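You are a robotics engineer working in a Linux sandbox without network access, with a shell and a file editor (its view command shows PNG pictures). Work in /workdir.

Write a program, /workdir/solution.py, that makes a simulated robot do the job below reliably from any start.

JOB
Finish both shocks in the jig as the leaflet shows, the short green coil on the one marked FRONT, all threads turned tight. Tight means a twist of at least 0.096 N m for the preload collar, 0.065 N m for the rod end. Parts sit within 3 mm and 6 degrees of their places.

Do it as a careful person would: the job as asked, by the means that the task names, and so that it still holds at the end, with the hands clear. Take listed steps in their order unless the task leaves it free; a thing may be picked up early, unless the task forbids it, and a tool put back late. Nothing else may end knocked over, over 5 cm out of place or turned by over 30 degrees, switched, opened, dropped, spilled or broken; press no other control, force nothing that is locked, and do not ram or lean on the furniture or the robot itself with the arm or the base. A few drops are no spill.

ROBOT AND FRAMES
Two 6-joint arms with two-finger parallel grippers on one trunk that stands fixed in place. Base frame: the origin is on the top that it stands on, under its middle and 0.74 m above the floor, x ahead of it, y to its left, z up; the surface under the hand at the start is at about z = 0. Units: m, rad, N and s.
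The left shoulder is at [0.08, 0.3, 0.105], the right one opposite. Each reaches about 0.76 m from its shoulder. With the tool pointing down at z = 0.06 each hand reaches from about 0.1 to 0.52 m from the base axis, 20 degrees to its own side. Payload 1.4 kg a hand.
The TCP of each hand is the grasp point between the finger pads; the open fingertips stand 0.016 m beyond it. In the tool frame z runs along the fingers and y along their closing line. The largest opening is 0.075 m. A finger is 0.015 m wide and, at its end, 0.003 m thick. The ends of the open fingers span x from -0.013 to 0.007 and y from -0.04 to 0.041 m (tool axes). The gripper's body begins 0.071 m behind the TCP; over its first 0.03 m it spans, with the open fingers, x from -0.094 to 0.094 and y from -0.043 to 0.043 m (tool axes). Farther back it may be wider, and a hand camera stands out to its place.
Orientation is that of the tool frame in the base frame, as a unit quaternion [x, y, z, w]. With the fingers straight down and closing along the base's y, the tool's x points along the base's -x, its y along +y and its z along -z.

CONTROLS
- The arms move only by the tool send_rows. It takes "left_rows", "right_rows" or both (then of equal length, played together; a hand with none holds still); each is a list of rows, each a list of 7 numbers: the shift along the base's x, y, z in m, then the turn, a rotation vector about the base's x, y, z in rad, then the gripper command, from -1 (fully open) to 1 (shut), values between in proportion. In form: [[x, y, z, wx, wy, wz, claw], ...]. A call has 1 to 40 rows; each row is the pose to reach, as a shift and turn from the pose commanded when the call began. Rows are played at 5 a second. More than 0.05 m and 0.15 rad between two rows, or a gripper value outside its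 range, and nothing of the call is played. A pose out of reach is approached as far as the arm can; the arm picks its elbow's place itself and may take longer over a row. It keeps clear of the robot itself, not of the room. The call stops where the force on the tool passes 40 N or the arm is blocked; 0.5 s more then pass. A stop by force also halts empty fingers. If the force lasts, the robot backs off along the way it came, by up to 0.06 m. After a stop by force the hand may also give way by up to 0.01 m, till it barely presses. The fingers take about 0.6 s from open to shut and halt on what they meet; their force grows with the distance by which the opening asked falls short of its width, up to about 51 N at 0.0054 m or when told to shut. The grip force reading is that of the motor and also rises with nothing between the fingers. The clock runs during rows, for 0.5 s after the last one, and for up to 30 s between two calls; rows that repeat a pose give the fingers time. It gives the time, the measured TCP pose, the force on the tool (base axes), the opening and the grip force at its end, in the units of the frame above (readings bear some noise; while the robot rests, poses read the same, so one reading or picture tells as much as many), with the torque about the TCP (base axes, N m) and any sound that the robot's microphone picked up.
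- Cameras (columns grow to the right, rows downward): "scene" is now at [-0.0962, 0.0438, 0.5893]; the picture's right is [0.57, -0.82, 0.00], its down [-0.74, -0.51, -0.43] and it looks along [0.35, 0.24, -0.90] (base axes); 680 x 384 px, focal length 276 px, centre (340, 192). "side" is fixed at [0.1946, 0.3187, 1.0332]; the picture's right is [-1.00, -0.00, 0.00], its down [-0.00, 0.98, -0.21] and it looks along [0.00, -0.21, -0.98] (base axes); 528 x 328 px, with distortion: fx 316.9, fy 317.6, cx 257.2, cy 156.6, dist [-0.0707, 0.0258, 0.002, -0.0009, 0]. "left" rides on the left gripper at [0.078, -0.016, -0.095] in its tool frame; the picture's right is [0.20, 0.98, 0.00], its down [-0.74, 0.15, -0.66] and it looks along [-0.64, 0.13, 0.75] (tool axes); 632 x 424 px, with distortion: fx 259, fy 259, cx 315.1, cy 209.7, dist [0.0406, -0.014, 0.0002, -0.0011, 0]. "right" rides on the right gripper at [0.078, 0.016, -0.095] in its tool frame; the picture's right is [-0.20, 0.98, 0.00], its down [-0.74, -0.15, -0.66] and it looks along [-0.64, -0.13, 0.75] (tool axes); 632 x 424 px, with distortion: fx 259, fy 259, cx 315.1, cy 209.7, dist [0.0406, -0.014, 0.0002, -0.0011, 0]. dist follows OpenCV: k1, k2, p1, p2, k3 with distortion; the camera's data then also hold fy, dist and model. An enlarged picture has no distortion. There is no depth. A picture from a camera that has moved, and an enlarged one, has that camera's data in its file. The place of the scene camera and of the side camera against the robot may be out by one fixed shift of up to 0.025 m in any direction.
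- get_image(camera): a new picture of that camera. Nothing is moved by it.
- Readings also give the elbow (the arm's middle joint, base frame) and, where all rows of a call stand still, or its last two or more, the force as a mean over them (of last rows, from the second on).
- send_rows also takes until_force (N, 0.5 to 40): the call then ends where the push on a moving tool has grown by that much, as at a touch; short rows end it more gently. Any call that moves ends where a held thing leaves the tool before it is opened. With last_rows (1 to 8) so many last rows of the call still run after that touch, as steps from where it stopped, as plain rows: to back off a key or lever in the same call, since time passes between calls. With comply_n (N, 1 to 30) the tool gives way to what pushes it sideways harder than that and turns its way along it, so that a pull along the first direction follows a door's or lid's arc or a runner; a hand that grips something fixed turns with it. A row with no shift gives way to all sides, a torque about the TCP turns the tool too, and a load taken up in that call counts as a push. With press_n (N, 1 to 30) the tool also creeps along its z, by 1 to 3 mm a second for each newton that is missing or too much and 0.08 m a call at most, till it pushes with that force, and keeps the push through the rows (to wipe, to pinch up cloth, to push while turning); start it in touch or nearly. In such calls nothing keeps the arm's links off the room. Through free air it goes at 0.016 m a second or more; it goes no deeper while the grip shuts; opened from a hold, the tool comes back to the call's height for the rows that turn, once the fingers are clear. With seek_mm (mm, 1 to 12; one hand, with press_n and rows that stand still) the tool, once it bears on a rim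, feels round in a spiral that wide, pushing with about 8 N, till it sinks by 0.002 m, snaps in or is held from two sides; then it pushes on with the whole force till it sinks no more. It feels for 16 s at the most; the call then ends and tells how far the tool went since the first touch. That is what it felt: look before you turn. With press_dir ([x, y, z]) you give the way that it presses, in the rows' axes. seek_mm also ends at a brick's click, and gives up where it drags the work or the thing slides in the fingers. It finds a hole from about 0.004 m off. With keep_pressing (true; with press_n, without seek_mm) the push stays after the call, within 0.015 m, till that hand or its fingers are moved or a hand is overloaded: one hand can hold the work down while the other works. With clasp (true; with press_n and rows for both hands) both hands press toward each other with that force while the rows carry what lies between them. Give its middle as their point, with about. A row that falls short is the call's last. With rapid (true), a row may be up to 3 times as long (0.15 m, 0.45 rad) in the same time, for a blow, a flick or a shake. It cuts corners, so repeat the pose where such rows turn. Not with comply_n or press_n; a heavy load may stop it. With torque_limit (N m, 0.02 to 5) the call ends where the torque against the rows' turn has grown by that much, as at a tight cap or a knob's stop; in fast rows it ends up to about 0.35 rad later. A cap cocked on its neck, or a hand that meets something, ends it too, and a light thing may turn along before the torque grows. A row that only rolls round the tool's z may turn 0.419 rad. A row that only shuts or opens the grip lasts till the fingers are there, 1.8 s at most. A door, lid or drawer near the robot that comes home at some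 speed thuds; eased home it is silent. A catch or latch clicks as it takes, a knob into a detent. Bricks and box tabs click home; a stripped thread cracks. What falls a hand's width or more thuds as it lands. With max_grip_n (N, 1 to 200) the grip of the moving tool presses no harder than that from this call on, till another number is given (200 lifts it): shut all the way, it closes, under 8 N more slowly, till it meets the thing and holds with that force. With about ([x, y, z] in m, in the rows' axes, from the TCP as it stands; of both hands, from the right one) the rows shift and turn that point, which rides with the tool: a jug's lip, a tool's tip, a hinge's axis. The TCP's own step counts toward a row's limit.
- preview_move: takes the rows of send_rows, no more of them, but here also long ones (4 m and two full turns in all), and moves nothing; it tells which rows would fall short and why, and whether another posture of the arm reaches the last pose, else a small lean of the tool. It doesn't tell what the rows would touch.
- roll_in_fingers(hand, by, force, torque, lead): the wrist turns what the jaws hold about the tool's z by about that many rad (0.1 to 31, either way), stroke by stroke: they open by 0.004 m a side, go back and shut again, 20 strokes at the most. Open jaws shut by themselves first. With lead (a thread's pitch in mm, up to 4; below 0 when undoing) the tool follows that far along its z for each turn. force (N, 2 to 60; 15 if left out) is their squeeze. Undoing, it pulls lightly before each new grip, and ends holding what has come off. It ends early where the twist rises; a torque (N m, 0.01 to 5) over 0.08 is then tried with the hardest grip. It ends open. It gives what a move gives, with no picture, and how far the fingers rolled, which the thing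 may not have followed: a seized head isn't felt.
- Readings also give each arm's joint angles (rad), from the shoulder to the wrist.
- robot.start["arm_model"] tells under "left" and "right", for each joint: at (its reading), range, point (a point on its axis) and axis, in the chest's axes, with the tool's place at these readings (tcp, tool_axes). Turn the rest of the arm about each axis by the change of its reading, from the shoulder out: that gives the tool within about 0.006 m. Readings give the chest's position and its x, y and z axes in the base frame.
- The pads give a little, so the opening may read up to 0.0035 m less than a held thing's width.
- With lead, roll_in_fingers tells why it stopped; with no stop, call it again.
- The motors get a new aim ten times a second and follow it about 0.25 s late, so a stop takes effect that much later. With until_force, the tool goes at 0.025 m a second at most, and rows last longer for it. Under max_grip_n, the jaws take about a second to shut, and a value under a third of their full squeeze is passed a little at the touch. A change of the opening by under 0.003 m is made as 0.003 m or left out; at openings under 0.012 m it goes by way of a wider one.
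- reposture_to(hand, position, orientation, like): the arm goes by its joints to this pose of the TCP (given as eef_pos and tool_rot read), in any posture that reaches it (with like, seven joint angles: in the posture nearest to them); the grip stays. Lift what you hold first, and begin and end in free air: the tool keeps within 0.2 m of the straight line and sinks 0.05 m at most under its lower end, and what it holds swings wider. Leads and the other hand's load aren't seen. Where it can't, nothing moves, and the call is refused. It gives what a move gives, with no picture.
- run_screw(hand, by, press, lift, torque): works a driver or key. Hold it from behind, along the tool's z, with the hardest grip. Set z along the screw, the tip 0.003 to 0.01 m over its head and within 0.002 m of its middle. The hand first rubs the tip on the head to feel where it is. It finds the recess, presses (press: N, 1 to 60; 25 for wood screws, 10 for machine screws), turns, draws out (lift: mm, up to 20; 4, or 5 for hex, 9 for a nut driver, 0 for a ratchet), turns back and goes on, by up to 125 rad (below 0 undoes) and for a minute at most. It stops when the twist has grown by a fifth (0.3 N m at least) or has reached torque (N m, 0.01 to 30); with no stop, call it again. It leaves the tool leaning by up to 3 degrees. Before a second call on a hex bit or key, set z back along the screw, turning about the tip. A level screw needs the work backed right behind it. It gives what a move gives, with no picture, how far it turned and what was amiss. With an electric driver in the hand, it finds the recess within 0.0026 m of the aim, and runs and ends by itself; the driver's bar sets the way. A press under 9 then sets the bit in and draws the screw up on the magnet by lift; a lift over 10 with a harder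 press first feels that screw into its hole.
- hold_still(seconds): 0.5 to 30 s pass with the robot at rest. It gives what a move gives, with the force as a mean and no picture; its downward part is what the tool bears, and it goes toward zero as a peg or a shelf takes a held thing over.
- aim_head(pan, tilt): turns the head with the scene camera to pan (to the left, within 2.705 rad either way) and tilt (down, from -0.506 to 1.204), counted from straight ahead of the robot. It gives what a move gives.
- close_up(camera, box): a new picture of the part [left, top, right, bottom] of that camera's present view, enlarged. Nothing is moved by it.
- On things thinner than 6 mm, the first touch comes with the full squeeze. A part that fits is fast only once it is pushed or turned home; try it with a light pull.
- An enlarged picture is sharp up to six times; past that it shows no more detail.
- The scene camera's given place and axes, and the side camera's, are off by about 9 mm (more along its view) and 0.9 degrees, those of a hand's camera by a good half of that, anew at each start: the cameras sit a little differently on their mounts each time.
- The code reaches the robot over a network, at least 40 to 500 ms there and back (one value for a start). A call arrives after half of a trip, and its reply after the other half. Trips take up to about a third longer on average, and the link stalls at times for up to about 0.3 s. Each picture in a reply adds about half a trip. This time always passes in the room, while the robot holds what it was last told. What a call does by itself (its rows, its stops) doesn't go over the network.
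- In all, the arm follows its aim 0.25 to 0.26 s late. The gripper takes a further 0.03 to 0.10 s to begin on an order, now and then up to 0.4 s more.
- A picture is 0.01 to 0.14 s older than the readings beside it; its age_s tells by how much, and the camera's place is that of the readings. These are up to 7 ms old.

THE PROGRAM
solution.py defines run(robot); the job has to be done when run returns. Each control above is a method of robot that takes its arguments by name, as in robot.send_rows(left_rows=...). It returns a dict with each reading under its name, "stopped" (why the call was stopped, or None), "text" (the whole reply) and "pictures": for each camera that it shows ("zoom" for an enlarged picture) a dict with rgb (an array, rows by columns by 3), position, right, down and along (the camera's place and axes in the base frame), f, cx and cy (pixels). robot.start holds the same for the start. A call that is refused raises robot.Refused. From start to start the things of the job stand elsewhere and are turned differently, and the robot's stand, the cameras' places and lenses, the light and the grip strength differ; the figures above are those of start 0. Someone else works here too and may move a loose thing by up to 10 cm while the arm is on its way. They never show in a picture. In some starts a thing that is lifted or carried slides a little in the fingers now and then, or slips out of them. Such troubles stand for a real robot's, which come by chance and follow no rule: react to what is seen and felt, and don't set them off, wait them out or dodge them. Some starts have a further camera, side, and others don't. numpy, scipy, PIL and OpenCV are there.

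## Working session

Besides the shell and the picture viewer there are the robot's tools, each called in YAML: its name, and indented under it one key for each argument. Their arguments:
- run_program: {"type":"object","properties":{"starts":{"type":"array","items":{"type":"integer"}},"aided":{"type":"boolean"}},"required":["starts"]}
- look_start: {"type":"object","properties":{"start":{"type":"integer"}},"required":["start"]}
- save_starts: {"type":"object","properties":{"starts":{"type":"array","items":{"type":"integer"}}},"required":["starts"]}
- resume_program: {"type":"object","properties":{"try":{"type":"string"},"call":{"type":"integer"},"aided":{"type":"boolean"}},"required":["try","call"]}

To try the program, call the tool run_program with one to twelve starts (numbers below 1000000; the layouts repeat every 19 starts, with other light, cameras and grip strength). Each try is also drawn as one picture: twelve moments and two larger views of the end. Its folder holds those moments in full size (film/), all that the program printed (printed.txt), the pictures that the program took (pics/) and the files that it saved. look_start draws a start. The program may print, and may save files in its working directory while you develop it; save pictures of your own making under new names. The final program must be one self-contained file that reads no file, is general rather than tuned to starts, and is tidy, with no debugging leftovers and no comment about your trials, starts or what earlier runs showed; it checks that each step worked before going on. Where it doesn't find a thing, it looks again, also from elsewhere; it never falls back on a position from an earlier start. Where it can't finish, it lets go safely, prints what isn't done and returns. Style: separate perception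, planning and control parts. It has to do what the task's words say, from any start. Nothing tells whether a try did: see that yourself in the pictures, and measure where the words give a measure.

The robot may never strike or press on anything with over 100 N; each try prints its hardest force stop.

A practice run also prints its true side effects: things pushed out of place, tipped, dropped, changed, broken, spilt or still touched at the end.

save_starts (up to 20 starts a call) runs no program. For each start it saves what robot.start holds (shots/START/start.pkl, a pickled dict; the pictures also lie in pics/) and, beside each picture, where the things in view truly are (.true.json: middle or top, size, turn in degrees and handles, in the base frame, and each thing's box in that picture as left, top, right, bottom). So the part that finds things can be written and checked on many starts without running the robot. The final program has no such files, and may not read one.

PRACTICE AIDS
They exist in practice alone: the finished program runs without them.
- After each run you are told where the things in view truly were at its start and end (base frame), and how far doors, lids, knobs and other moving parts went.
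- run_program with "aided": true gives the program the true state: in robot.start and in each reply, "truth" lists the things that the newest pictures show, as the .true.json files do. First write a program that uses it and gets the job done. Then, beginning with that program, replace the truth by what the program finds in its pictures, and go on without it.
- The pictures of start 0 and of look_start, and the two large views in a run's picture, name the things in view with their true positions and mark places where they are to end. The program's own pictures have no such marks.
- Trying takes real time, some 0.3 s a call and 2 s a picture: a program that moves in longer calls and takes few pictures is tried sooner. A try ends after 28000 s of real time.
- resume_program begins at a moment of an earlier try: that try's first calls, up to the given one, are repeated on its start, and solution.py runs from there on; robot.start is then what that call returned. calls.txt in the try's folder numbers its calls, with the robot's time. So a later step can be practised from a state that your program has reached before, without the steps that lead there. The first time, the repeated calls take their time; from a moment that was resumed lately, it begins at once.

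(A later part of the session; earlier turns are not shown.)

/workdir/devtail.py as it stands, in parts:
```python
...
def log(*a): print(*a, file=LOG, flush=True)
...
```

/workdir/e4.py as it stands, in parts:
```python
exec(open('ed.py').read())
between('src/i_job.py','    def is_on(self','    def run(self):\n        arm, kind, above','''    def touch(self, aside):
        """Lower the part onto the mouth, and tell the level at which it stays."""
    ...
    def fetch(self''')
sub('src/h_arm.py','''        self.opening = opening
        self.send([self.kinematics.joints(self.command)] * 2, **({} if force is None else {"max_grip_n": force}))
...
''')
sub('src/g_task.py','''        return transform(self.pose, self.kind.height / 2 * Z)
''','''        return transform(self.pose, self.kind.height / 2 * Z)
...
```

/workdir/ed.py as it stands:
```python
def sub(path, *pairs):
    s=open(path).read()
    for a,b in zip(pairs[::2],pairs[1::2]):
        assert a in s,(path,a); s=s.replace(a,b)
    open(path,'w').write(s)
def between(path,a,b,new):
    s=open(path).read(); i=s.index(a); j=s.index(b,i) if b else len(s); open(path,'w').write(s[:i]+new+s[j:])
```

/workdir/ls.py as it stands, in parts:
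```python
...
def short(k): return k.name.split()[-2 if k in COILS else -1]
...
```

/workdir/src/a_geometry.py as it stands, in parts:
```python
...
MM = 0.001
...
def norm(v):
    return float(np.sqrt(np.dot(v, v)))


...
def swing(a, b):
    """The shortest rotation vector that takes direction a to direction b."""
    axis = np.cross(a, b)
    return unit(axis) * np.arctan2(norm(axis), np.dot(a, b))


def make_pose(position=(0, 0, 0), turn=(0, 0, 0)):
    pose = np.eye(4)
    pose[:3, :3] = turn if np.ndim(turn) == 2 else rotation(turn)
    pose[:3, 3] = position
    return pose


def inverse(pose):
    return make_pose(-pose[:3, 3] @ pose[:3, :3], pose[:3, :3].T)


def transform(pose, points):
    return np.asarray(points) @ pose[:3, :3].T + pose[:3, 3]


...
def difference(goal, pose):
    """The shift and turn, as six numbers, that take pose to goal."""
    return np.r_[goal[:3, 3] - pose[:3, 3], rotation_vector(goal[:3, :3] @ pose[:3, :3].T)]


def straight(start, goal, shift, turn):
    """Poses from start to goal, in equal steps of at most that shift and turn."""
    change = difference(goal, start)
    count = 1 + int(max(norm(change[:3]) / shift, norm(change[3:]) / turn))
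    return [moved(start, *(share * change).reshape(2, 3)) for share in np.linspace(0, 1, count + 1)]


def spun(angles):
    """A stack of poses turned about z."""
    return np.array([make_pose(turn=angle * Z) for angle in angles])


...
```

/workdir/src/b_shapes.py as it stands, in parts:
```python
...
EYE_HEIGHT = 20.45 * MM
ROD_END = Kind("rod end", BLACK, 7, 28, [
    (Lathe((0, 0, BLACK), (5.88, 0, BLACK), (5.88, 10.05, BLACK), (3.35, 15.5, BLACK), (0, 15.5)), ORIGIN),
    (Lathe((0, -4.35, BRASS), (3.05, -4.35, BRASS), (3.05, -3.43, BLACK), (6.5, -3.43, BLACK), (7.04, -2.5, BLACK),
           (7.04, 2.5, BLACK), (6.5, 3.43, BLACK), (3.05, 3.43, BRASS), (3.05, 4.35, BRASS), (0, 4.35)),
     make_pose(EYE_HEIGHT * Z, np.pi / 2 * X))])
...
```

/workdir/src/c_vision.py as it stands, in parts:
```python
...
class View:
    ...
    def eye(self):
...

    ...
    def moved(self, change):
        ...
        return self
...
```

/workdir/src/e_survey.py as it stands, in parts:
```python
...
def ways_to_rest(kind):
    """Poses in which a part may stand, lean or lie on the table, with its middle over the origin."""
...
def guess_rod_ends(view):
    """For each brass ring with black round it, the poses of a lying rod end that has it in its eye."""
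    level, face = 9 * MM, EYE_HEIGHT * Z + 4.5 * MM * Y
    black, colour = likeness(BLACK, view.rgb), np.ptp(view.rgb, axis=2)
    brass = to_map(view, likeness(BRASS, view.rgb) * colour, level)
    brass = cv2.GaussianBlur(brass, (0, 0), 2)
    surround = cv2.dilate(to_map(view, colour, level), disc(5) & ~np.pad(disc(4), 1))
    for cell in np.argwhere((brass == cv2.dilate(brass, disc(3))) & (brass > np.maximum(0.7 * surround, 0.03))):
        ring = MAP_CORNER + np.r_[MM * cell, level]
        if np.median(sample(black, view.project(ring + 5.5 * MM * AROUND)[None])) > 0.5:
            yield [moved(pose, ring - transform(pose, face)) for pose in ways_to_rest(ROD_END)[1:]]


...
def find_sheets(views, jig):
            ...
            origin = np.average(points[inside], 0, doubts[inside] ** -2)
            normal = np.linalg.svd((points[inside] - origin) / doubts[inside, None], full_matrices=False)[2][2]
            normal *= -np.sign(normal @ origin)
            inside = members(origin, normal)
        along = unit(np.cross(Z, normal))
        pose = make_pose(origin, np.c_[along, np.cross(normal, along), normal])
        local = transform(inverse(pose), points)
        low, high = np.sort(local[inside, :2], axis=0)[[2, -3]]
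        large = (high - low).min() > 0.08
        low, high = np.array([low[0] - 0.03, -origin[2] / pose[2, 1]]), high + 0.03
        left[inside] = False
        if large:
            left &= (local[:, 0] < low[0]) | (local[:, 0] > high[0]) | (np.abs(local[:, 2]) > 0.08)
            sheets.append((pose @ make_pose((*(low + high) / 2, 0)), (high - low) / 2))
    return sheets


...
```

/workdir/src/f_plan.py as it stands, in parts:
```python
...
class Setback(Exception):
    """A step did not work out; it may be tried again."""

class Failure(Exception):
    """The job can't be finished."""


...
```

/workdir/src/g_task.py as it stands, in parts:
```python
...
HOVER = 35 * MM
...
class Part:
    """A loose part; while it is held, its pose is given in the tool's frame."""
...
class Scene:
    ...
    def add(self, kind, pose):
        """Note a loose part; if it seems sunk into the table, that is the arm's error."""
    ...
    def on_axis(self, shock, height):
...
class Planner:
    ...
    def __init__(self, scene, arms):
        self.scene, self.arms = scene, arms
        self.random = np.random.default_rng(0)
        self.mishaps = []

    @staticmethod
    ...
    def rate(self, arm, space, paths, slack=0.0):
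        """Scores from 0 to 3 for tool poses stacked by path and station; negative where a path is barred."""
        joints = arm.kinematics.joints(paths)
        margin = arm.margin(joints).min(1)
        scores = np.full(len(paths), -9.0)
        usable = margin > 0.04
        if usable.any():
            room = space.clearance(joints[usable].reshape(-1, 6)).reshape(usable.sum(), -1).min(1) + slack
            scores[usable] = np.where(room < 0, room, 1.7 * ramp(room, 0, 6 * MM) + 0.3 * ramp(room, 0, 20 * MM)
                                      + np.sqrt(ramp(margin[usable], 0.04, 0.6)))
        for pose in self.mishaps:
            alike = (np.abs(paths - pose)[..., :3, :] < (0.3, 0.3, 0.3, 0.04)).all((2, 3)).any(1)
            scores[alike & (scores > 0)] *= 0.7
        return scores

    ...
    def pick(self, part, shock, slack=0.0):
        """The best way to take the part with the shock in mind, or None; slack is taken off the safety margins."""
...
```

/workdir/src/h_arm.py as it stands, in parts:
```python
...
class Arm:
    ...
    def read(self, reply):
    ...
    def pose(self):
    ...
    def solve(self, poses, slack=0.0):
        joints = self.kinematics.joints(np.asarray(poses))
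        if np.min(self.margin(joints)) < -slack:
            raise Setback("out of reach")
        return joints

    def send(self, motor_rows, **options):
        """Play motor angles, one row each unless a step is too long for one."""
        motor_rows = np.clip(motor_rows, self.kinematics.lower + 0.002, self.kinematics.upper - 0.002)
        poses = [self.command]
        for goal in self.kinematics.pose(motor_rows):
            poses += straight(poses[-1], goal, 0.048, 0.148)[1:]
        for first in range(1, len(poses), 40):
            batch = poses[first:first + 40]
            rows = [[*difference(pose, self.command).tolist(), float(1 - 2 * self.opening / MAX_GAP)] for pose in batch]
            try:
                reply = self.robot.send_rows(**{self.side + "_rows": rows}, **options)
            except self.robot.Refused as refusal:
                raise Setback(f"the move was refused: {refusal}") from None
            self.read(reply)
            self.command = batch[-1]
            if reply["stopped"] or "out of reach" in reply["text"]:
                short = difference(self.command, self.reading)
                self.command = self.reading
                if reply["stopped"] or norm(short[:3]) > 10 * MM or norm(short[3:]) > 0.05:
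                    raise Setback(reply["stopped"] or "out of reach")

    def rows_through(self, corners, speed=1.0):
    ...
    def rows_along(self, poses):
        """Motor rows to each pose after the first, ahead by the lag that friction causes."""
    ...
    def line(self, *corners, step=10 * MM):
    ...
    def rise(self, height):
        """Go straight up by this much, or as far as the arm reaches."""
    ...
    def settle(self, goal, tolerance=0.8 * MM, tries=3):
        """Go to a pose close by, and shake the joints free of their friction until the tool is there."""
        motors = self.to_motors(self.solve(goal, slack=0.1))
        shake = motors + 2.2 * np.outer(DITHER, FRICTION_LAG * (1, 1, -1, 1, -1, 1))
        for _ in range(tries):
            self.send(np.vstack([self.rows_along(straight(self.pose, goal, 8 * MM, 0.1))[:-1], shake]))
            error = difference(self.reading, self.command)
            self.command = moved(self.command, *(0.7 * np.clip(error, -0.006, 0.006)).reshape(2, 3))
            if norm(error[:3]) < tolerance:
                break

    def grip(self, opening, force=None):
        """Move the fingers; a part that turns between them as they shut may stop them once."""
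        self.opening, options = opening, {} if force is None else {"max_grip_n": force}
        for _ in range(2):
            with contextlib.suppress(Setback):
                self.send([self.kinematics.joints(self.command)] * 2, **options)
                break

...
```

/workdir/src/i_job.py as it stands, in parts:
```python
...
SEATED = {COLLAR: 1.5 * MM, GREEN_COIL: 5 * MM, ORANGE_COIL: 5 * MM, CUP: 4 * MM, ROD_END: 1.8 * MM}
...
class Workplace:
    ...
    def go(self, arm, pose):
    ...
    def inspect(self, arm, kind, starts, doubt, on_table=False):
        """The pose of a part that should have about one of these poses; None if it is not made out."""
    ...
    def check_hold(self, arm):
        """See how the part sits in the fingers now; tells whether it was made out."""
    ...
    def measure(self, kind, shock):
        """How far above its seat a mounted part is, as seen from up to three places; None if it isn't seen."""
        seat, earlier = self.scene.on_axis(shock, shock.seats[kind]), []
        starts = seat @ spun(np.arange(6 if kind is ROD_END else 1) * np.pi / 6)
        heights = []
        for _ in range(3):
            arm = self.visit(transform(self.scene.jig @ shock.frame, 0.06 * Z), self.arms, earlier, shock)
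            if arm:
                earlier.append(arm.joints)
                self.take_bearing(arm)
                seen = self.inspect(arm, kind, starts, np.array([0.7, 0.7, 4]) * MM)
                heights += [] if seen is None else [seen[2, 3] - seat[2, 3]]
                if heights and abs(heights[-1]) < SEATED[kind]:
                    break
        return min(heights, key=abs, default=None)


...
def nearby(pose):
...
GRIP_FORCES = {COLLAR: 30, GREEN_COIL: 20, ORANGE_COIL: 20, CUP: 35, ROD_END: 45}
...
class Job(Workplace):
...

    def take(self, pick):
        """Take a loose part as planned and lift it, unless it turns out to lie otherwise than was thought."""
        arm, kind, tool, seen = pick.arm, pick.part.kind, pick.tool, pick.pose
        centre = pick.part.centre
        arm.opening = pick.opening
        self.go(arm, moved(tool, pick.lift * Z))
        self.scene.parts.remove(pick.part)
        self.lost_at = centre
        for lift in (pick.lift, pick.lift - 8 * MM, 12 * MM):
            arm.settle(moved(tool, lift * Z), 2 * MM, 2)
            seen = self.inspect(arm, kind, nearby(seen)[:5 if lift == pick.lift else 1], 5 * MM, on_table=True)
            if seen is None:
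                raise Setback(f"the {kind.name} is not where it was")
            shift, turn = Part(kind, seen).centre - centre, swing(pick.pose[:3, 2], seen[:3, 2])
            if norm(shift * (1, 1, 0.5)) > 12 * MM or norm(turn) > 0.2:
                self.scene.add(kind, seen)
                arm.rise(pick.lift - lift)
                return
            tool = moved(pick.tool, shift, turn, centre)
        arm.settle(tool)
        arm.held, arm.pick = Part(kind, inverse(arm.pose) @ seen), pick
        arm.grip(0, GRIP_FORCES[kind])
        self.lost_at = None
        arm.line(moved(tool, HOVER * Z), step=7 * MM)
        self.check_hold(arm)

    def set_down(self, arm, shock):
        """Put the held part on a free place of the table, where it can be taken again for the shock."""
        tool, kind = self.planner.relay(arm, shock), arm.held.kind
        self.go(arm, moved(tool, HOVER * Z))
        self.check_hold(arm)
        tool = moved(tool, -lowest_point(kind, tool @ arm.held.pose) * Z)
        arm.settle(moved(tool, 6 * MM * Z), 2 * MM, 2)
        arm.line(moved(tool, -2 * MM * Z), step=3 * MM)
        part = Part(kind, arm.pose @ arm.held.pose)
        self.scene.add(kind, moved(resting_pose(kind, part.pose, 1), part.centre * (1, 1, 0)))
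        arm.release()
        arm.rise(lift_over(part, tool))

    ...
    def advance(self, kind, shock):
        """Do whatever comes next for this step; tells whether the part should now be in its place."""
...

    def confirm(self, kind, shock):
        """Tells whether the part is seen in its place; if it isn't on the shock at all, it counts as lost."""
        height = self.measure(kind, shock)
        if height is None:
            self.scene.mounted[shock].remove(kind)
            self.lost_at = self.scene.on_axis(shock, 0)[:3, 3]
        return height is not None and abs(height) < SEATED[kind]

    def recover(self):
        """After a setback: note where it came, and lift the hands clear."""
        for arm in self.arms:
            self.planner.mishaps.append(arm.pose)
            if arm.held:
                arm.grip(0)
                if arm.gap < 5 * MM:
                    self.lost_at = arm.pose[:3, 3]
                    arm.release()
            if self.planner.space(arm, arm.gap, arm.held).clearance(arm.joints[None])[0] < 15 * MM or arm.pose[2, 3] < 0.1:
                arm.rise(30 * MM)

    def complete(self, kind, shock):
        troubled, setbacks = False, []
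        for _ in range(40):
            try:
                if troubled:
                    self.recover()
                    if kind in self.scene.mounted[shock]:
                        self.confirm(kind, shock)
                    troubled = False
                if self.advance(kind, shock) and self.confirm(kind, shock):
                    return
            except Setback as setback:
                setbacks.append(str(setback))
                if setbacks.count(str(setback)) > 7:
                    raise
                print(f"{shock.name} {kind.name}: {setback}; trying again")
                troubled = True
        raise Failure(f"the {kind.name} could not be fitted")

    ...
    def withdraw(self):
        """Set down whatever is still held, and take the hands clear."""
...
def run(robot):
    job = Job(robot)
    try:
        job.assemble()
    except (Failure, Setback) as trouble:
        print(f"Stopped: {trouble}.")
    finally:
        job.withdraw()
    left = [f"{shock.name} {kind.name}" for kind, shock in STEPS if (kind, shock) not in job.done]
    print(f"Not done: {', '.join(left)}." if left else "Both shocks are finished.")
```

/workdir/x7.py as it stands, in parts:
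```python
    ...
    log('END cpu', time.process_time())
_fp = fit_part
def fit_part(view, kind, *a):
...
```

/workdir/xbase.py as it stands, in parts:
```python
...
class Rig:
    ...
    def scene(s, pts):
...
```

```bash
cd /workdir
cat > e1.py <<'EOF'
exec(open('ed.py').read())
sub('src/e_survey.py','large = (high - low).min() > 0.08','is_sheet = (high - low > (0.13, 0.08)).all() and abs(normal[2]) < 0.7','        if large:','        if is_sheet:',
'''the poses of a lying rod end that has it in its eye."""''','''the poses of a lying or standing rod end that has it in its eye."""''',
'''            yield [moved(pose, ring - transform(pose, face)) for pose in ways_to_rest(ROD_END)[1:]]
''','''            foot = ring + (view.eye - ring) * (EYE_HEIGHT - level) / (view.eye[2] - level) - EYE_HEIGHT * Z
            lying = [moved(pose, ring - transform(pose, face)) for pose in ways_to_rest(ROD_END)[1:]]
            yield [*lying, *make_pose(foot) @ spun(np.arange(4) * np.pi / 4)]
''')
sub('src/f_plan.py','''class Failure(Exception):''','''class OutOfReach(Setback):
    """The arm can't take a pose, or would come too near the robot itself."""

    def __init__(self):
        super().__init__("out of reach")


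class Failure(Exception):''')
sub('src/h_arm.py','''            raise Setback("out of reach")
        return joints''','''            raise OutOfReach
        return joints''',
'''                if reply["stopped"] or norm(short[:3]) > 10 * MM or norm(short[3:]) > 0.05:
                    raise Setback(reply["stopped"] or "out of reach")
''','''                if reply["stopped"]:
                    raise Setback(reply["stopped"])
                if norm(short[:3]) > 10 * MM or norm(short[3:]) > 0.05:
                    raise OutOfReach
''',
'''            error = difference(self.reading, self.command)
''','''            error = difference(self.reading, self.command)
            if norm(error[:3]) > 8 * MM:
                raise Setback("the hand is held up")
''')
sub('src/g_task.py','''        self.mishaps = []
''','''        self.mishaps, self.barred = [], []  # tool poses where something went wrong, and that the robot refused
''','''        for pose in self.mishaps:
            alike = (np.abs(paths - pose)[..., :3, :] < (0.3, 0.3, 0.3, 0.04)).all((2, 3)).any(1)
            scores[alike & (scores > 0)] *= 0.7
''','''        for pose, factor in [(each, 0.7) for each in self.mishaps] + [(each, -1) for each in self.barred]:
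            alike = (np.abs(paths - pose)[..., :3, :] < (0.3, 0.3, 0.3, 0.04)).all((2, 3)).any(1)
            scores[alike & (scores > 0)] *= factor
''')
EOF
python e1.py; grep -n "def fit_part" -A32 src/c_vision.py; grep -h "settle  *->" runs/034_*/log.txt | sed 's/.*\[//; s/\]//' | awk '{e=sqrt($1*$1+$2*$2+$3*$3); h[int(e)]++} END{for(k in h) print k, h[k]}' | sort -n | tr '\n' ';'; grep -h " measure " runs/034_*/log.txt | awk '{print $(NF-3),$(NF)}' | sort | awk '{a[$1]=a[$1]" "$2*1000} END{for(k in a) print k,a[k]}'
```

```text
240:def fit_part(view, kind, starts, shift, turn, others):
241-    """The best fit of a part from any of the starting poses, which may be off by about that shift and turn."""
242-    pixels_per_mm = MM * view.focal / norm(transform(starts[0], kind.height / 2 * Z) - view.eye)
243-    if kind in COILS:
244-        wires = WireMap(view, kind, pixels_per_mm)
245-        return best_fit(wires.fit(start, belief(shift, (turn, turn, 1), start[:3, :3]), others) for start in starts)
246-    reach = int(np.clip(4 * pixels_per_mm, 8, 30))
247-    reaches = reach, reach * 2 // 3, 8, 4, 3, 3
248-    return best_fit(fit_shape([view], kind.shape, start, belief(shift, turn), others, reaches) for start in starts)
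249-
250-
251-def fit_fingers(views_and_gaps, mount):
252-    """The fit of the fingers in the tool's frame, taking the camera to sit at mount."""
253-    gaps = dict(views_and_gaps)
254-    for view in gaps:
255-        view.pose, view.hidden = mount, PALM
256-    return fit_shape(gaps, lambda view: finger_shape(gaps[view]), ORIGIN, belief(5 * MM, 0.007), (), (40, 25, 12, 6, 3, 3))
0 300;1 290;2 32;3 17;4 6;6 1;7 1;9 1;10 1;12 1;13 2;19 1;25 1;39 1;end  0.1 0.1 0.2 0.3 0.4 0.5 0.7 1 1 1.1 1.2 1.5 1.6 0 0
cup  0.4 0.4 0.5 0.6 0.6 0.7 0.7 0.8 0.9 1 1.2 1.2 1.6 1.7 2 2.1
coil  -0.5 -0.6 -0.9 -1 -1.5 -1.9 -2.6 -2.7 -2.8 -3 -3.1 -3.5 -4.2 -4.4 -5.9 0 0.2
collar  0 0 -0.4 -1 0.4 0.5 0.6 0.6 0.6 0.7 0.7 0.7 0.7 0.7 0.8 1 1
```

```bash
cd /workdir && cat > e2.py <<'EOF'
exec(open('ed.py').read())
between('src/h_arm.py','        for _ in range(tries):','    def grip(','''        corrections = []
        for _ in range(tries):
            self.send(np.vstack([self.rows_along(straight(self.pose, goal, 8 * MM, 0.1))[:-1], shake]))
            error = difference(self.reading, self.command).reshape(2, 3)
            corrections.append(0.7 * np.clip(error, -0.006, 0.006))
            self.command = moved(self.command, *corrections[-1])
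            if norm(error[0]) < tolerance:
                return
        if norm(error[0]) > 7 * MM:
            self.command = moved(self.command, *-sum(corrections))
            raise Setback("the hand is held up")

''')
between('src/i_job.py','    def take(self, pick):','    def set_down(','''    def approach(self, pick):
        """Bring the fingers round the part, guided by the camera; gives its pose, or None if it has been moved."""
        arm, kind, tool, seen = pick.arm, pick.part.kind, pick.tool, pick.pose
        centre = pick.part.centre
        arm.opening = pick.opening
        self.go(arm, moved(tool, pick.lift * Z))
        self.scene.parts.remove(pick.part)
        self.lost_at = centre
        for lift in (pick.lift, pick.lift - 8 * MM, 12 * MM):
            arm.settle(moved(tool, lift * Z), 2 * MM, 2)
            seen = self.inspect(arm, kind, nearby(seen)[:5 if lift == pick.lift else 1], 5 * MM, on_table=True)
            if seen is None:
                raise Setback(f"the {kind.name} is not where it was")
            shift, turn = Part(kind, seen).centre - centre, swing(pick.pose[:3, 2], seen[:3, 2])
            if norm(shift * (1, 1, 0.5)) > 12 * MM or norm(turn) > 0.2:
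                self.scene.add(kind, seen)
                arm.rise(pick.lift - lift)
                return None
            tool = moved(pick.tool, shift, turn, centre)
        arm.settle(tool)
        return seen

    def take(self, pick):
        """Take a loose part as planned and lift it, unless it turns out to lie otherwise than was thought."""
        arm, kind = pick.arm, pick.part.kind
        try:
            seen = self.approach(pick)
        except OutOfReach:
            self.planner.barred.append(pick.tool)
            raise
        if seen is not None:
            tool = arm.pose
            arm.held, arm.pick, self.lost_at = Part(kind, inverse(tool) @ seen), pick, None
            arm.grip(0, GRIP_FORCES[kind])
            arm.line(moved(tool, HOVER * Z), step=7 * MM)
            self.check_hold(arm)

''')
between('src/i_job.py','    def confirm(','    def recover(','''    def confirm(self, kind, shock, felt=False):
        """Tells whether the part is in its place; one that is neither seen nor felt on the shock counts as lost."""
        height = self.measure(kind, shock)
        if height is not None:
            return abs(height) < SEATED[kind]
        if not felt:
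            self.scene.mounted[shock].remove(kind)
            self.lost_at = self.scene.on_axis(shock, 0)[:3, 3]
        return felt

''')
sub('src/i_job.py','if self.advance(kind, shock) and self.confirm(kind, shock):','if self.advance(kind, shock) and self.confirm(kind, shock, felt=kind is ROD_END):',
'as seen from up to three places; None','as seen from up to five places; None','''        heights = []
        for _ in range(3):''','''        heights = []
        for _ in range(5):''',
'''    except (Failure, Setback) as trouble:
        print(f"Stopped: {trouble}.")
    finally:
        job.withdraw()
''','''    except Exception as trouble:  # whatever ends the job, the hands still have to let go
        print(f"Stopped: {trouble}.")
    job.withdraw()
''')
sub('x7.py','_fp = fit_part','''_as = Job.assemble
def assemble(s):
    try: _as(s)
    except Exception: log(traceback.format_exc()); raise
Job.assemble = assemble
_fp = fit_part''')
EOF
python e2.py; grep "settle  *->" runs/034_*/log.txt | sed 's/\[/ /; s/\]//' | awk '{n=NF;e=sqrt($(n-5)^2+$(n-4)^2+$(n-3)^2); if(e>5)print}' | cut -c1-120; ./mk.sh xtruth.py xjob.py x7.py; du -sh runs; df -h . | tail -1
```

```text
runs/034_start54/log.txt:  676 settle  ->   0.9  1.  12.6  3.2 -0.8 -0.4
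runs/034_start54/log.txt:  681 settle  ->   1.2  0.3 13.5  5.7 -1.2 -0.5
runs/034_start54/log.txt:  685 settle  ->  -0.3  3.3 12.7  8.1 -1.2  1. 
runs/034_start54/log.txt:  691 settle  ->   0.9  1.8  9.8  9.2 -0.9  0.7
runs/034_start54/log.txt:  699 settle  ->   6.8 16.6 -8.4  4.6 -1.7  1.4
runs/034_start54/log.txt:  725 settle  ->  -9.1 -1.   2.1 -0.8  2.8 -0.9
runs/034_start54/log.txt:  730 settle  ->  -6.  -1.1  3.4 -1.   4.  -0.7
runs/034_start54/log.txt:  734 settle  ->  -7.5 -1.5  1.9 -0.7  6.9 -1.3
runs/034_start54/log.txt:  740 settle  ->   33.6  10.3 -18.7   1.8  -2.3   2.4
runs/034_start54/log.txt:  752 settle  ->  20.8 -5.6 14.3 -5.   6.1 -1.6
6.5G	runs
/dev/vda        252G  8.0G   74G  10% /
```

run_program:
  starts: [50,52,54,58,61,62,67,59,60,66]
  aided: true

```text
start 50: the program ran to its end; ended at 1320 s after 644 calls; force stops 0; side effects: none; picture: runs/036_start50/film.png
truly, at the start (base frame, m): short green coil middle [0.331, -0.037, 0.034], turned 163.0 degrees; spring cup middle [0.165, -0.009, 0.006], turned 94.0 degrees; long orange coil middle [0.323, 0.132, 0.042], turned 177.0 degrees; spring cup middle [0.196, 0.091, 0.006], turned 51.0 degrees; preload collar middle [0.112, -0.03, 0.005], turned -145.0 degrees; rod end middle [0.341, -0.092, 0.006], turned -82.0 degrees; preload collar middle [0.094, 0.125, 0.005], turned 123.0 degrees; rod end middle [0.117, 0.206, 0.006], turned 7.0 degrees; mug middle [0.52, 0.4, 0.048], turned 130.0 degrees; stripped gear middle [0.259, -0.335, 0.02], turned -90.0 degrees; peg board middle [0.235, -0.168, 0.01], turned -90.0 degrees; peg board middle [0.235, 0.188, 0.01], turned -90.0 degrees; gear board middle [0.215, -0.335, 0.011], turned -90.0 degrees; leaflet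 middle [0.493, 0.061, 0.133], turned -97.0 degrees; leaflet middle [0.484, -0.5, 0.133], turned -91.0 degrees
truly, at the end (base frame, m): short green coil middle [0.255, 0.053, 0.075], turned 117.0 degrees; spring cup middle [0.255, 0.052, 0.112], turned -10.0 degrees; long orange coil middle [0.255, -0.032, 0.083], turned 129.0 degrees; spring cup middle [0.255, -0.032, 0.128], turned 30.0 degrees; preload collar middle [0.255, 0.052, 0.036], turned -66.0 degrees; rod end middle [0.255, 0.052, 0.132], turned -91.0 degrees; preload collar middle [0.255, -0.032, 0.037], turned -3.0 degrees; rod end middle [0.117, 0.206, 0.006], turned 7.0 degrees; stripped gear middle [0.259, -0.335, 0.02], turned -90.0 degrees; gear board middle [0.215, -0.335, 0.011], turned -90.0 degrees; peg board middle [0.235, 0.188, 0.01], turned -90.0 degrees; peg board middle [0.235, -0.168, 0.01], turned -90.0 degrees; leaflet middle [0.484, -0.5, 0.133], turned -91.0 degrees; mug middle [0.52, 0.4, 0.048], turned 130.0 degrees; leaflet middle [0.493, 0.061, 0.133], turned -97.0 degrees; scrap tray middle [0.282, -0.67, 0.012], turned -90.0 degrees
REAR rod end: out of reach; trying again
REAR rod end: out of reach; trying again
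REAR rod end: out of reach; trying again
REAR rod end: out of reach; trying again
REAR rod end: out of reach; trying again
REAR rod end: out of reach; trying again
REAR rod end: out of reach; trying again
Stopped: out of reach.
Not done: REAR rod end.

start 52: the program ran to its end; ended at 1584 s after 701 calls; force stops 0; side effects: none; picture: runs/036_start52/film.png
truly, at the start (base frame, m): short green coil middle [0.363, 0.082, 0.034], turned -127.0 degrees; spring cup middle [0.245, -0.121, 0.014], turned 90.0 degrees; long orange coil middle [0.292, 0.324, 0.05], turned -82.0 degrees; spring cup middle [0.161, 0.168, 0.006], turned -80.0 degrees; preload collar middle [0.259, 0.2, 0.005], turned -1.0 degrees; rod end middle [0.166, 0.1, 0.006], turned -11.0 degrees; preload collar middle [0.179, 0.022, 0.005], turned 69.0 degrees; rod end middle [0.256, 0.137, 0.006], turned -14.0 degrees; stripped gear middle [0.309, -0.235, 0.02], turned -90.0 degrees; leaflet middle [0.529, -0.4, 0.133], turned -90.0 degrees; peg board middle [0.258, 0.292, 0.01], turned -82.0 degrees; gear board middle [0.265, -0.235, 0.011], turned -90.0 degrees; new gear middle [0.221, -0.235, 0.02], turned -90.0 degrees; leaflet middle [0.538, 0.128, 0.133], turned -100.0 degrees; peg board middle [0.293, -0.1, 0.01], turned -61.0 degrees; mug middle [0.57, 0.5, 0.048], turned 130.0 degrees
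truly, at the end (base frame, m): short green coil middle [0.305, 0.152, 0.075], turned -72.0 degrees; spring cup middle [0.305, 0.068, 0.128], turned 118.0 degrees; long orange coil middle [0.305, 0.068, 0.083], turned -76.0 degrees; spring cup middle [0.305, 0.152, 0.112], turned -127.0 degrees; preload collar middle [0.305, 0.068, 0.036], turned 12.0 degrees; rod end middle [0.305, 0.068, 0.148], turned 148.0 degrees; preload collar middle [0.305, 0.152, 0.036], turned 169.0 degrees; rod end middle [0.305, 0.152, 0.132], turned 49.0 degrees; peg board middle [0.257, 0.291, 0.01], turned -82.0 degrees; stripped gear middle [0.309, -0.235, 0.02], turned -90.0 degrees; new gear middle [0.221, -0.235, 0.02], turned -90.0 degrees; gear board middle [0.265, -0.235, 0.011], turned -90.0 degrees; leaflet middle [0.529, -0.4, 0.133], turned -90.0 degrees; peg board middle [0.293, -0.1, 0.01], turned -61.0 degrees; scrap tray middle [0.332, -0.57, 0.012], turned -90.0 degrees; leaflet middle [0.538, 0.128, 0.133], turned -100.0 degrees
Both shocks are finished.

start 54: the program ran to its end; ended at 1543 s after 724 calls; force stops 0; side effects: none; picture: runs/036_start54/film.png
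truly, at the start (base frame, m): short green coil middle [0.287, -0.104, 0.042], turned -98.0 degrees; spring cup middle [0.134, -0.124, 0.006], turned 73.0 degrees; long orange coil middle [0.42, 0.266, 0.042], turned -113.0 degrees; spring cup middle [0.119, 0.056, 0.006], turned -120.0 degrees; preload collar middle [0.311, -0.241, 0.005], turned -22.0 degrees; rod end middle [0.289, 0.116, 0.006], turned -18.0 degrees; preload collar middle [0.242, -0.023, 0.005], turned 2.0 degrees; rod end middle [0.224, 0.289, 0.006], turned -88.0 degrees; stripped gear middle [0.309, -0.335, 0.02], turned -90.0 degrees; gear board middle [0.265, -0.335, 0.011], turned -90.0 degrees; peg board middle [0.285, 0.188, 0.01], turned -90.0 degrees; new gear middle [0.221, -0.335, 0.02], turned -90.0 degrees; mug middle [0.57, 0.4, 0.048], turned 130.0 degrees; peg board middle [0.275, -0.146, 0.01], turned -80.0 degrees; leaflet middle [0.529, -0.5, 0.133], turned -90.0 degrees; leaflet middle [0.487, 0.014, 0.133], turned -96.0 degrees
truly, at the end (base frame, m): short green coil middle [0.305, 0.052, 0.075], turned -113.0 degrees; spring cup middle [0.305, 0.052, 0.112], turned 161.0 degrees; long orange coil middle [0.305, -0.032, 0.083], turned -118.0 degrees; spring cup middle [0.305, -0.032, 0.128], turned 164.0 degrees; preload collar middle [0.305, -0.032, 0.036], turned -82.0 degrees; rod end middle [0.305, -0.032, 0.148], turned 0.0 degrees; preload collar middle [0.305, 0.052, 0.036], turned -30.0 degrees; rod end middle [0.305, 0.052, 0.132], turned -75.0 degrees; stripped gear middle [0.309, -0.335, 0.02], turned -90.0 degrees; new gear middle [0.221, -0.335, 0.02], turned -90.0 degrees; gear board middle [0.265, -0.335, 0.011], turned -90.0 degrees; peg board middle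 [0.285, 0.188, 0.01], turned -90.0 degrees; peg board middle [0.275, -0.146, 0.01], turned -80.0 degrees; leaflet middle [0.529, -0.5, 0.133], turned -90.0 degrees; mug middle [0.57, 0.4, 0.048], turned 130.0 degrees; leaflet middle [0.487, 0.014, 0.133], turned -96.0 degrees
Both shocks are finished.

start 58: the program ran to its end; ended at 1550 s after 720 calls; force stops 0; side effects: none; picture: runs/036_start58/film.png
truly, at the start (base frame, m): short green coil middle [0.377, -0.14, 0.042], turned -88.0 degrees; spring cup middle [0.195, -0.195, 0.006], turned 68.0 degrees; long orange coil middle [0.23, 0.157, 0.05], turned -105.0 degrees; spring cup middle [0.301, -0.079, 0.013], turned -127.0 degrees; preload collar middle [0.359, 0.075, 0.005], turned 161.0 degrees; rod end middle [0.254, -0.021, 0.006], turned 89.0 degrees; preload collar middle [0.203, 0.018, 0.005], turned -18.0 degrees; rod end middle [0.364, 0.125, 0.006], turned -104.0 degrees; stripped gear middle [0.309, -0.335, 0.02], turned -90.0 degrees; gear board middle [0.265, -0.335, 0.011], turned -90.0 degrees; peg board middle [0.34, -0.168, 0.01], turned -88.0 degrees; new gear middle [0.221, -0.335, 0.02], turned -90.0 degrees; mug middle [0.57, 0.4, 0.048], turned 130.0 degrees; leaflet middle [0.529, -0.5, 0.133], turned -90.0 degrees; leaflet middle [0.536, 0.049, 0.133], turned -94.0 degrees; peg board middle [0.187, 0.14, 0.01], turned -105.0 degrees
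truly, at the end (base frame, m): short green coil middle [0.306, 0.052, 0.075], turned -26.0 degrees; spring cup middle [0.305, 0.052, 0.112], turned 137.0 degrees; long orange coil middle [0.305, -0.032, 0.083], turned -161.0 degrees; spring cup middle [0.305, -0.032, 0.128], turned -98.0 degrees; preload collar middle [0.305, -0.032, 0.036], turned 156.0 degrees; rod end middle [0.305, -0.032, 0.148], turned -18.0 degrees; preload collar middle [0.305, 0.052, 0.036], turned -37.0 degrees; rod end middle [0.305, 0.052, 0.132], turned -79.0 degrees; stripped gear middle [0.309, -0.335, 0.02], turned -90.0 degrees; new gear middle [0.221, -0.335, 0.02], turned -90.0 degrees; gear board middle [0.265, -0.335, 0.011], turned -90.0 degrees; peg board middle [0.34, -0.168, 0.01], turned -87.0 degrees; peg board middle [0.186, 0.139, 0.01], turned -106.0 degrees; leaflet middle [0.529, -0.5, 0.133], turned -90.0 degrees; mug middle [0.57, 0.4, 0.048], turned 130.0 degrees; leaflet middle [0.536, 0.049, 0.133], turned -94.0 degrees
REAR preload collar: the preload collar is not where it was; trying again
Both shocks are finished.

start 61: the program ran to its end; ended at 1377 s after 669 calls; force stops 0; side effects: none; picture: runs/036_start61/film.png
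truly, at the start (base frame, m): short green coil middle [0.294, -0.04, 0.013], turned -56.0 degrees; spring cup middle [0.225, 0.038, 0.006], turned -104.0 degrees; long orange coil middle [0.332, 0.389, 0.013], turned -14.0 degrees; spring cup middle [0.165, 0.162, 0.006], turned -77.0 degrees; preload collar middle [0.393, -0.149, 0.005], turned -112.0 degrees; rod end middle [0.374, -0.008, 0.006], turned -106.0 degrees; preload collar middle [0.214, 0.109, 0.005], turned 24.0 degrees; rod end middle [0.26, 0.051, 0.006], turned 6.0 degrees; stripped gear middle [0.309, -0.235, 0.02], turned -90.0 degrees; leaflet middle [0.529, -0.4, 0.133], turned -90.0 degrees; peg board middle [0.269, 0.294, 0.01], turned -104.0 degrees; gear board middle [0.265, -0.235, 0.011], turned -90.0 degrees; leaflet middle [0.533, 0.145, 0.133], turned -94.0 degrees; new gear middle [0.221, -0.235, 0.02], turned -90.0 degrees; mug middle [0.57, 0.5, 0.048], turned 130.0 degrees; scrap tray middle [0.332, -0.57, 0.012], turned -90.0 degrees
truly, at the end (base frame, m): short green coil middle [0.304, 0.152, 0.075], turned 87.0 degrees; spring cup middle [0.305, 0.151, 0.112], turned -127.0 degrees; long orange coil middle [0.304, 0.068, 0.083], turned 161.0 degrees; spring cup middle [0.305, 0.068, 0.128], turned -129.0 degrees; preload collar middle [0.305, 0.152, 0.036], turned -61.0 degrees; rod end middle [0.305, 0.152, 0.132], turned -76.0 degrees; preload collar middle [0.305, 0.068, 0.036], turned -15.0 degrees; rod end middle [0.305, 0.068, 0.148], turned 3.0 degrees; peg board middle [0.269, 0.294, 0.01], turned -104.0 degrees; stripped gear middle [0.309, -0.235, 0.02], turned -90.0 degrees; new gear middle [0.221, -0.235, 0.02], turned -90.0 degrees; gear board middle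 [0.265, -0.235, 0.011], turned -90.0 degrees; leaflet middle [0.529, -0.4, 0.133], turned -90.0 degrees; scrap tray middle [0.332, -0.57, 0.012], turned -90.0 degrees; leaflet middle [0.533, 0.145, 0.133], turned -94.0 degrees; peg board middle [0.19, -0.075, 0.01], turned -121.0 degrees
Both shocks are finished.

start 62: the program ran to its end; ended at 1535 s after 726 calls; force stops 0; side effects: none; picture: runs/036_start62/film.png
truly, at the start (base frame, m): short green coil middle [0.301, -0.211, 0.042], turned -78.0 degrees; spring cup middle [0.148, -0.252, 0.006], turned 17.0 degrees; long orange coil middle [0.21, 0.186, 0.042], turned -85.0 degrees; spring cup middle [0.115, -0.109, 0.006], turned -169.0 degrees; preload collar middle [0.302, -0.352, 0.005], turned -33.0 degrees; rod end middle [0.353, -0.345, 0.006], turned 163.0 degrees; preload collar middle [0.262, -0.063, 0.005], turned 70.0 degrees; rod end middle [0.196, -0.046, 0.006], turned -13.0 degrees; peg board middle [0.273, -0.256, 0.01], turned -96.0 degrees; stripped gear middle [0.309, -0.435, 0.02], turned -90.0 degrees; mug middle [0.57, 0.3, 0.048], turned 130.0 degrees; leaflet middle [0.514, -0.112, 0.133], turned -80.0 degrees; gear board middle [0.265, -0.435, 0.011], turned -90.0 degrees; new gear middle [0.221, -0.435, 0.02], turned -90.0 degrees; peg board middle [0.285, 0.088, 0.01], turned -90.0 degrees; leaflet middle [0.529, -0.6, 0.133], turned -90.0 degrees
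truly, at the end (base frame, m): short green coil middle [0.305, -0.048, 0.075], turned -136.0 degrees; spring cup middle [0.305, -0.132, 0.128], turned -55.0 degrees; long orange coil middle [0.305, -0.132, 0.083], turned -146.0 degrees; spring cup middle [0.305, -0.048, 0.112], turned 14.0 degrees; preload collar middle [0.305, -0.132, 0.036], turned -72.0 degrees; rod end middle [0.305, -0.048, 0.132], turned 24.0 degrees; preload collar middle [0.305, -0.048, 0.036], turned 62.0 degrees; rod end middle [0.305, -0.132, 0.148], turned 120.0 degrees; stripped gear middle [0.309, -0.435, 0.02], turned -90.0 degrees; peg board middle [0.273, -0.256, 0.01], turned -96.0 degrees; new gear middle [0.221, -0.435, 0.02], turned -90.0 degrees; gear board middle [0.265, -0.435, 0.011], turned -90.0 degrees; peg board middle [0.285, 0.088, 0.01], turned -90.0 degrees; leaflet middle [0.514, -0.112, 0.133], turned -80.0 degrees; mug middle [0.57, 0.3, 0.048], turned 130.0 degrees; leaflet middle [0.529, -0.6, 0.133], turned -90.0 degrees
FRONT preload collar: the preload collar does not come tight; trying again
FRONT spring cup: the spring cup is not where it was; trying again
REAR rod end: the hand is held up; trying again
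Both shocks are finished.

start 67: the program ran to its end; ended at 1436 s after 707 calls; force stops 0; side effects: none; picture: runs/036_start67/film.png
truly, at the start (base frame, m): short green coil middle [0.26, -0.109, 0.02], turned -157.0 degrees; spring cup middle [0.383, -0.257, 0.006], turned -136.0 degrees; long orange coil middle [0.401, 0.13, 0.013], turned -26.0 degrees; spring cup middle [0.409, 0.076, 0.006], turned -170.0 degrees; preload collar middle [0.141, -0.068, 0.005], turned 158.0 degrees; rod end middle [0.393, -0.121, 0.006], turned 168.0 degrees; preload collar middle [0.257, 0.036, 0.005], turned 130.0 degrees; rod end middle [0.46, 0.288, 0.006], turned 169.0 degrees; stripped gear middle [0.309, -0.335, 0.02], turned -90.0 degrees; gear board middle [0.265, -0.335, 0.011], turned -90.0 degrees; peg board middle [0.285, 0.188, 0.01], turned -90.0 degrees; peg board middle [0.285, -0.168, 0.01], turned -90.0 degrees; new gear middle [0.221, -0.335, 0.02], turned -90.0 degrees; mug middle [0.57, 0.4, 0.048], turned 130.0 degrees; leaflet middle [0.529, -0.5, 0.133], turned -90.0 degrees; leaflet middle [0.55, 0.029, 0.133], turned -85.0 degrees
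truly, at the end (base frame, m): short green coil middle [0.305, 0.052, 0.075], turned -82.0 degrees; spring cup middle [0.305, -0.033, 0.128], turned -60.0 degrees; long orange coil middle [0.305, -0.033, 0.083], turned 156.0 degrees; spring cup middle [0.305, 0.052, 0.112], turned -172.0 degrees; preload collar middle [0.305, 0.052, 0.037], turned -82.0 degrees; rod end middle [0.305, 0.052, 0.132], turned -21.0 degrees; preload collar middle [0.305, -0.032, 0.036], turned 140.0 degrees; rod end middle [0.305, -0.032, 0.148], turned 19.0 degrees; stripped gear middle [0.309, -0.335, 0.02], turned -90.0 degrees; new gear middle [0.221, -0.335, 0.02], turned -90.0 degrees; gear board middle [0.265, -0.335, 0.011], turned -90.0 degrees; peg board middle [0.285, 0.188, 0.01], turned -90.0 degrees; peg board middle [0.285, -0.168, 0.01], turned -90.0 degrees; leaflet middle [0.529, -0.5, 0.133], turned -90.0 degrees; mug middle [0.57, 0.4, 0.048], turned 130.0 degrees; scrap tray middle [0.332, -0.67, 0.012], turned -90.0 degrees
Both shocks are finished.

start 59: the program ran to its end; ended at 1559 s after 689 calls; force stops 0; side effects: none; picture: runs/036_start59/film.png
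truly, at the start (base frame, m): short green coil middle [0.252, -0.039, 0.026], turned 162.0 degrees; spring cup middle [0.253, 0.159, 0.009], turned -144.0 degrees; long orange coil middle [0.26, 0.386, 0.042], turned -141.0 degrees; spring cup middle [0.052, 0.067, 0.006], turned 66.0 degrees; preload collar middle [0.33, -0.179, 0.005], turned 10.0 degrees; rod end middle [0.352, -0.17, 0.006], turned 3.0 degrees; preload collar middle [0.172, -0.008, 0.005], turned 87.0 degrees; rod end middle [0.334, -0.09, 0.006], turned 63.0 degrees; stripped gear middle [0.259, -0.285, 0.02], turned -90.0 degrees; leaflet middle [0.497, 0.076, 0.133], turned -84.0 degrees; peg board middle [0.235, 0.238, 0.01], turned -90.0 degrees; gear board middle [0.215, -0.285, 0.011], turned -90.0 degrees; peg board middle [0.22, -0.122, 0.01], turned -85.0 degrees; leaflet middle [0.483, -0.45, 0.133], turned -91.0 degrees; new gear middle [0.171, -0.285, 0.02], turned -90.0 degrees; mug middle [0.52, 0.45, 0.048], turned 130.0 degrees
truly, at the end (base frame, m): short green coil middle [0.255, 0.103, 0.075], turned -58.0 degrees; spring cup middle [0.255, 0.102, 0.112], turned -77.0 degrees; long orange coil middle [0.256, 0.018, 0.083], turned 94.0 degrees; spring cup middle [0.255, 0.018, 0.128], turned -148.0 degrees; preload collar middle [0.255, 0.018, 0.036], turned 28.0 degrees; rod end middle [0.255, 0.102, 0.132], turned 142.0 degrees; preload collar middle [0.255, 0.102, 0.036], turned 156.0 degrees; rod end middle [0.255, 0.018, 0.148], turned 132.0 degrees; stripped gear middle [0.259, -0.285, 0.02], turned -90.0 degrees; gear board middle [0.215, -0.285, 0.011], turned -90.0 degrees; new gear middle [0.171, -0.285, 0.02], turned -90.0 degrees; peg board middle [0.235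, 0.238, 0.01], turned -90.0 degrees; leaflet middle [0.483, -0.45, 0.133], turned -91.0 degrees; peg board middle [0.22, -0.122, 0.01], turned -85.0 degrees; mug middle [0.52, 0.45, 0.048], turned 130.0 degrees; scrap tray middle [0.282, -0.62, 0.012], turned -90.0 degrees
REAR rod end: the rod end can't be made out in the fingers; trying again
Both shocks are finished.

start 60: the program ran to its end; ended at 1628 s after 714 calls; force stops 0; side effects: none; picture: runs/036_start60/film.png
truly, at the start (base frame, m): short green coil middle [0.381, -0.086, 0.013], turned -162.0 degrees; spring cup middle [0.355, 0.053, 0.006], turned 141.0 degrees; long orange coil middle [0.346, 0.117, 0.013], turned 149.0 degrees; spring cup middle [0.108, -0.102, 0.006], turned -45.0 degrees; preload collar middle [0.167, -0.064, 0.005], turned -82.0 degrees; rod end middle [0.187, 0.015, 0.006], turned -177.0 degrees; preload collar middle [0.319, -0.058, 0.005], turned 124.0 degrees; rod end middle [0.134, 0.116, 0.006], turned 46.0 degrees; mug middle [0.52, 0.4, 0.048], turned 130.0 degrees; stripped gear middle [0.259, -0.335, 0.02], turned -90.0 degrees; peg board middle [0.235, -0.168, 0.01], turned -90.0 degrees; peg board middle [0.235, 0.188, 0.01], turned -90.0 degrees; gear board middle [0.215, -0.335, 0.011], turned -90.0 degrees; new gear middle [0.171, -0.335, 0.02], turned -90.0 degrees; leaflet middle [0.514, 0.028, 0.133], turned -86.0 degrees; leaflet middle [0.479, -0.5, 0.133], turned -90.0 degrees
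truly, at the end (base frame, m): short green coil middle [0.256, 0.052, 0.075], turned 3.0 degrees; spring cup middle [0.255, 0.052, 0.112], turned -141.0 degrees; long orange coil middle [0.255, -0.032, 0.083], turned 118.0 degrees; spring cup middle [0.255, -0.032, 0.128], turned 52.0 degrees; preload collar middle [0.255, 0.052, 0.036], turned -32.0 degrees; rod end middle [0.255, 0.052, 0.132], turned -72.0 degrees; preload collar middle [0.255, -0.032, 0.036], turned 143.0 degrees; rod end middle [0.255, -0.032, 0.148], turned 159.0 degrees; stripped gear middle [0.259, -0.335, 0.02], turned -90.0 degrees; gear board middle [0.215, -0.335, 0.011], turned -90.0 degrees; new gear middle [0.171, -0.335, 0.02], turned -90.0 degrees; peg board middle [0.235, 0.188, 0.01], turned -90.0 degrees; peg board middle [0.235, -0.168, 0.01], turned -90.0 degrees; leaflet middle [0.479, -0.5, 0.133], turned -90.0 degrees; mug middle [0.52, 0.4, 0.048], turned 130.0 degrees; leaflet middle [0.514, 0.028, 0.133], turned -86.0 degrees
Both shocks are finished.

start 66: the program ran to its end; ended at 1528 s after 730 calls; force stops 0; side effects: none; picture: runs/036_start66/film.png
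truly, at the start (base frame, m): short green coil middle [0.344, -0.115, 0.034], turned -143.0 degrees; spring cup middle [0.384, -0.248, 0.006], turned -101.0 degrees; long orange coil middle [0.385, 0.171, 0.05], turned 52.0 degrees; spring cup middle [0.194, 0.102, 0.006], turned -91.0 degrees; preload collar middle [0.222, -0.093, 0.005], turned 98.0 degrees; rod end middle [0.081, -0.132, 0.006], turned -5.0 degrees; preload collar middle [0.225, 0.012, 0.005], turned 130.0 degrees; rod end middle [0.265, -0.04, 0.006], turned 24.0 degrees; stripped gear middle [0.309, -0.385, 0.02], turned -90.0 degrees; peg board middle [0.332, 0.185, 0.01], turned -115.0 degrees; peg board middle [0.285, -0.218, 0.01], turned -90.0 degrees; gear board middle [0.265, -0.385, 0.011], turned -90.0 degrees; mug middle [0.57, 0.35, 0.048], turned 130.0 degrees; new gear middle [0.221, -0.385, 0.02], turned -90.0 degrees; leaflet middle [0.529, -0.55, 0.133], turned -90.0 degrees; leaflet middle [0.549, 0.007, 0.133], turned -89.0 degrees
truly, at the end (base frame, m): short green coil middle [0.305, 0.002, 0.075], turned -97.0 degrees; spring cup middle [0.305, -0.081, 0.128], turned -145.0 degrees; long orange coil middle [0.304, -0.082, 0.083], turned 88.0 degrees; spring cup middle [0.305, 0.003, 0.112], turned -156.0 degrees; preload collar middle [0.305, -0.082, 0.036], turned 166.0 degrees; rod end middle [0.305, 0.002, 0.132], turned 13.0 degrees; preload collar middle [0.305, 0.002, 0.036], turned 149.0 degrees; rod end middle [0.305, -0.082, 0.148], turned 139.0 degrees; stripped gear middle [0.309, -0.385, 0.02], turned -90.0 degrees; new gear middle [0.221, -0.385, 0.02], turned -90.0 degrees; gear board middle [0.265, -0.385, 0.011], turned -90.0 degrees; peg board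 middle [0.285, -0.218, 0.01], turned -90.0 degrees; peg board middle [0.332, 0.185, 0.01], turned -115.0 degrees; mug middle [0.57, 0.35, 0.048], turned 130.0 degrees; leaflet middle [0.529, -0.55, 0.133], turned -90.0 degrees; leaflet middle [0.549, 0.007, 0.133], turned -89.0 degrees
REAR long orange coil: the long orange coil is not where it was; trying again
Both shocks are finished.
```

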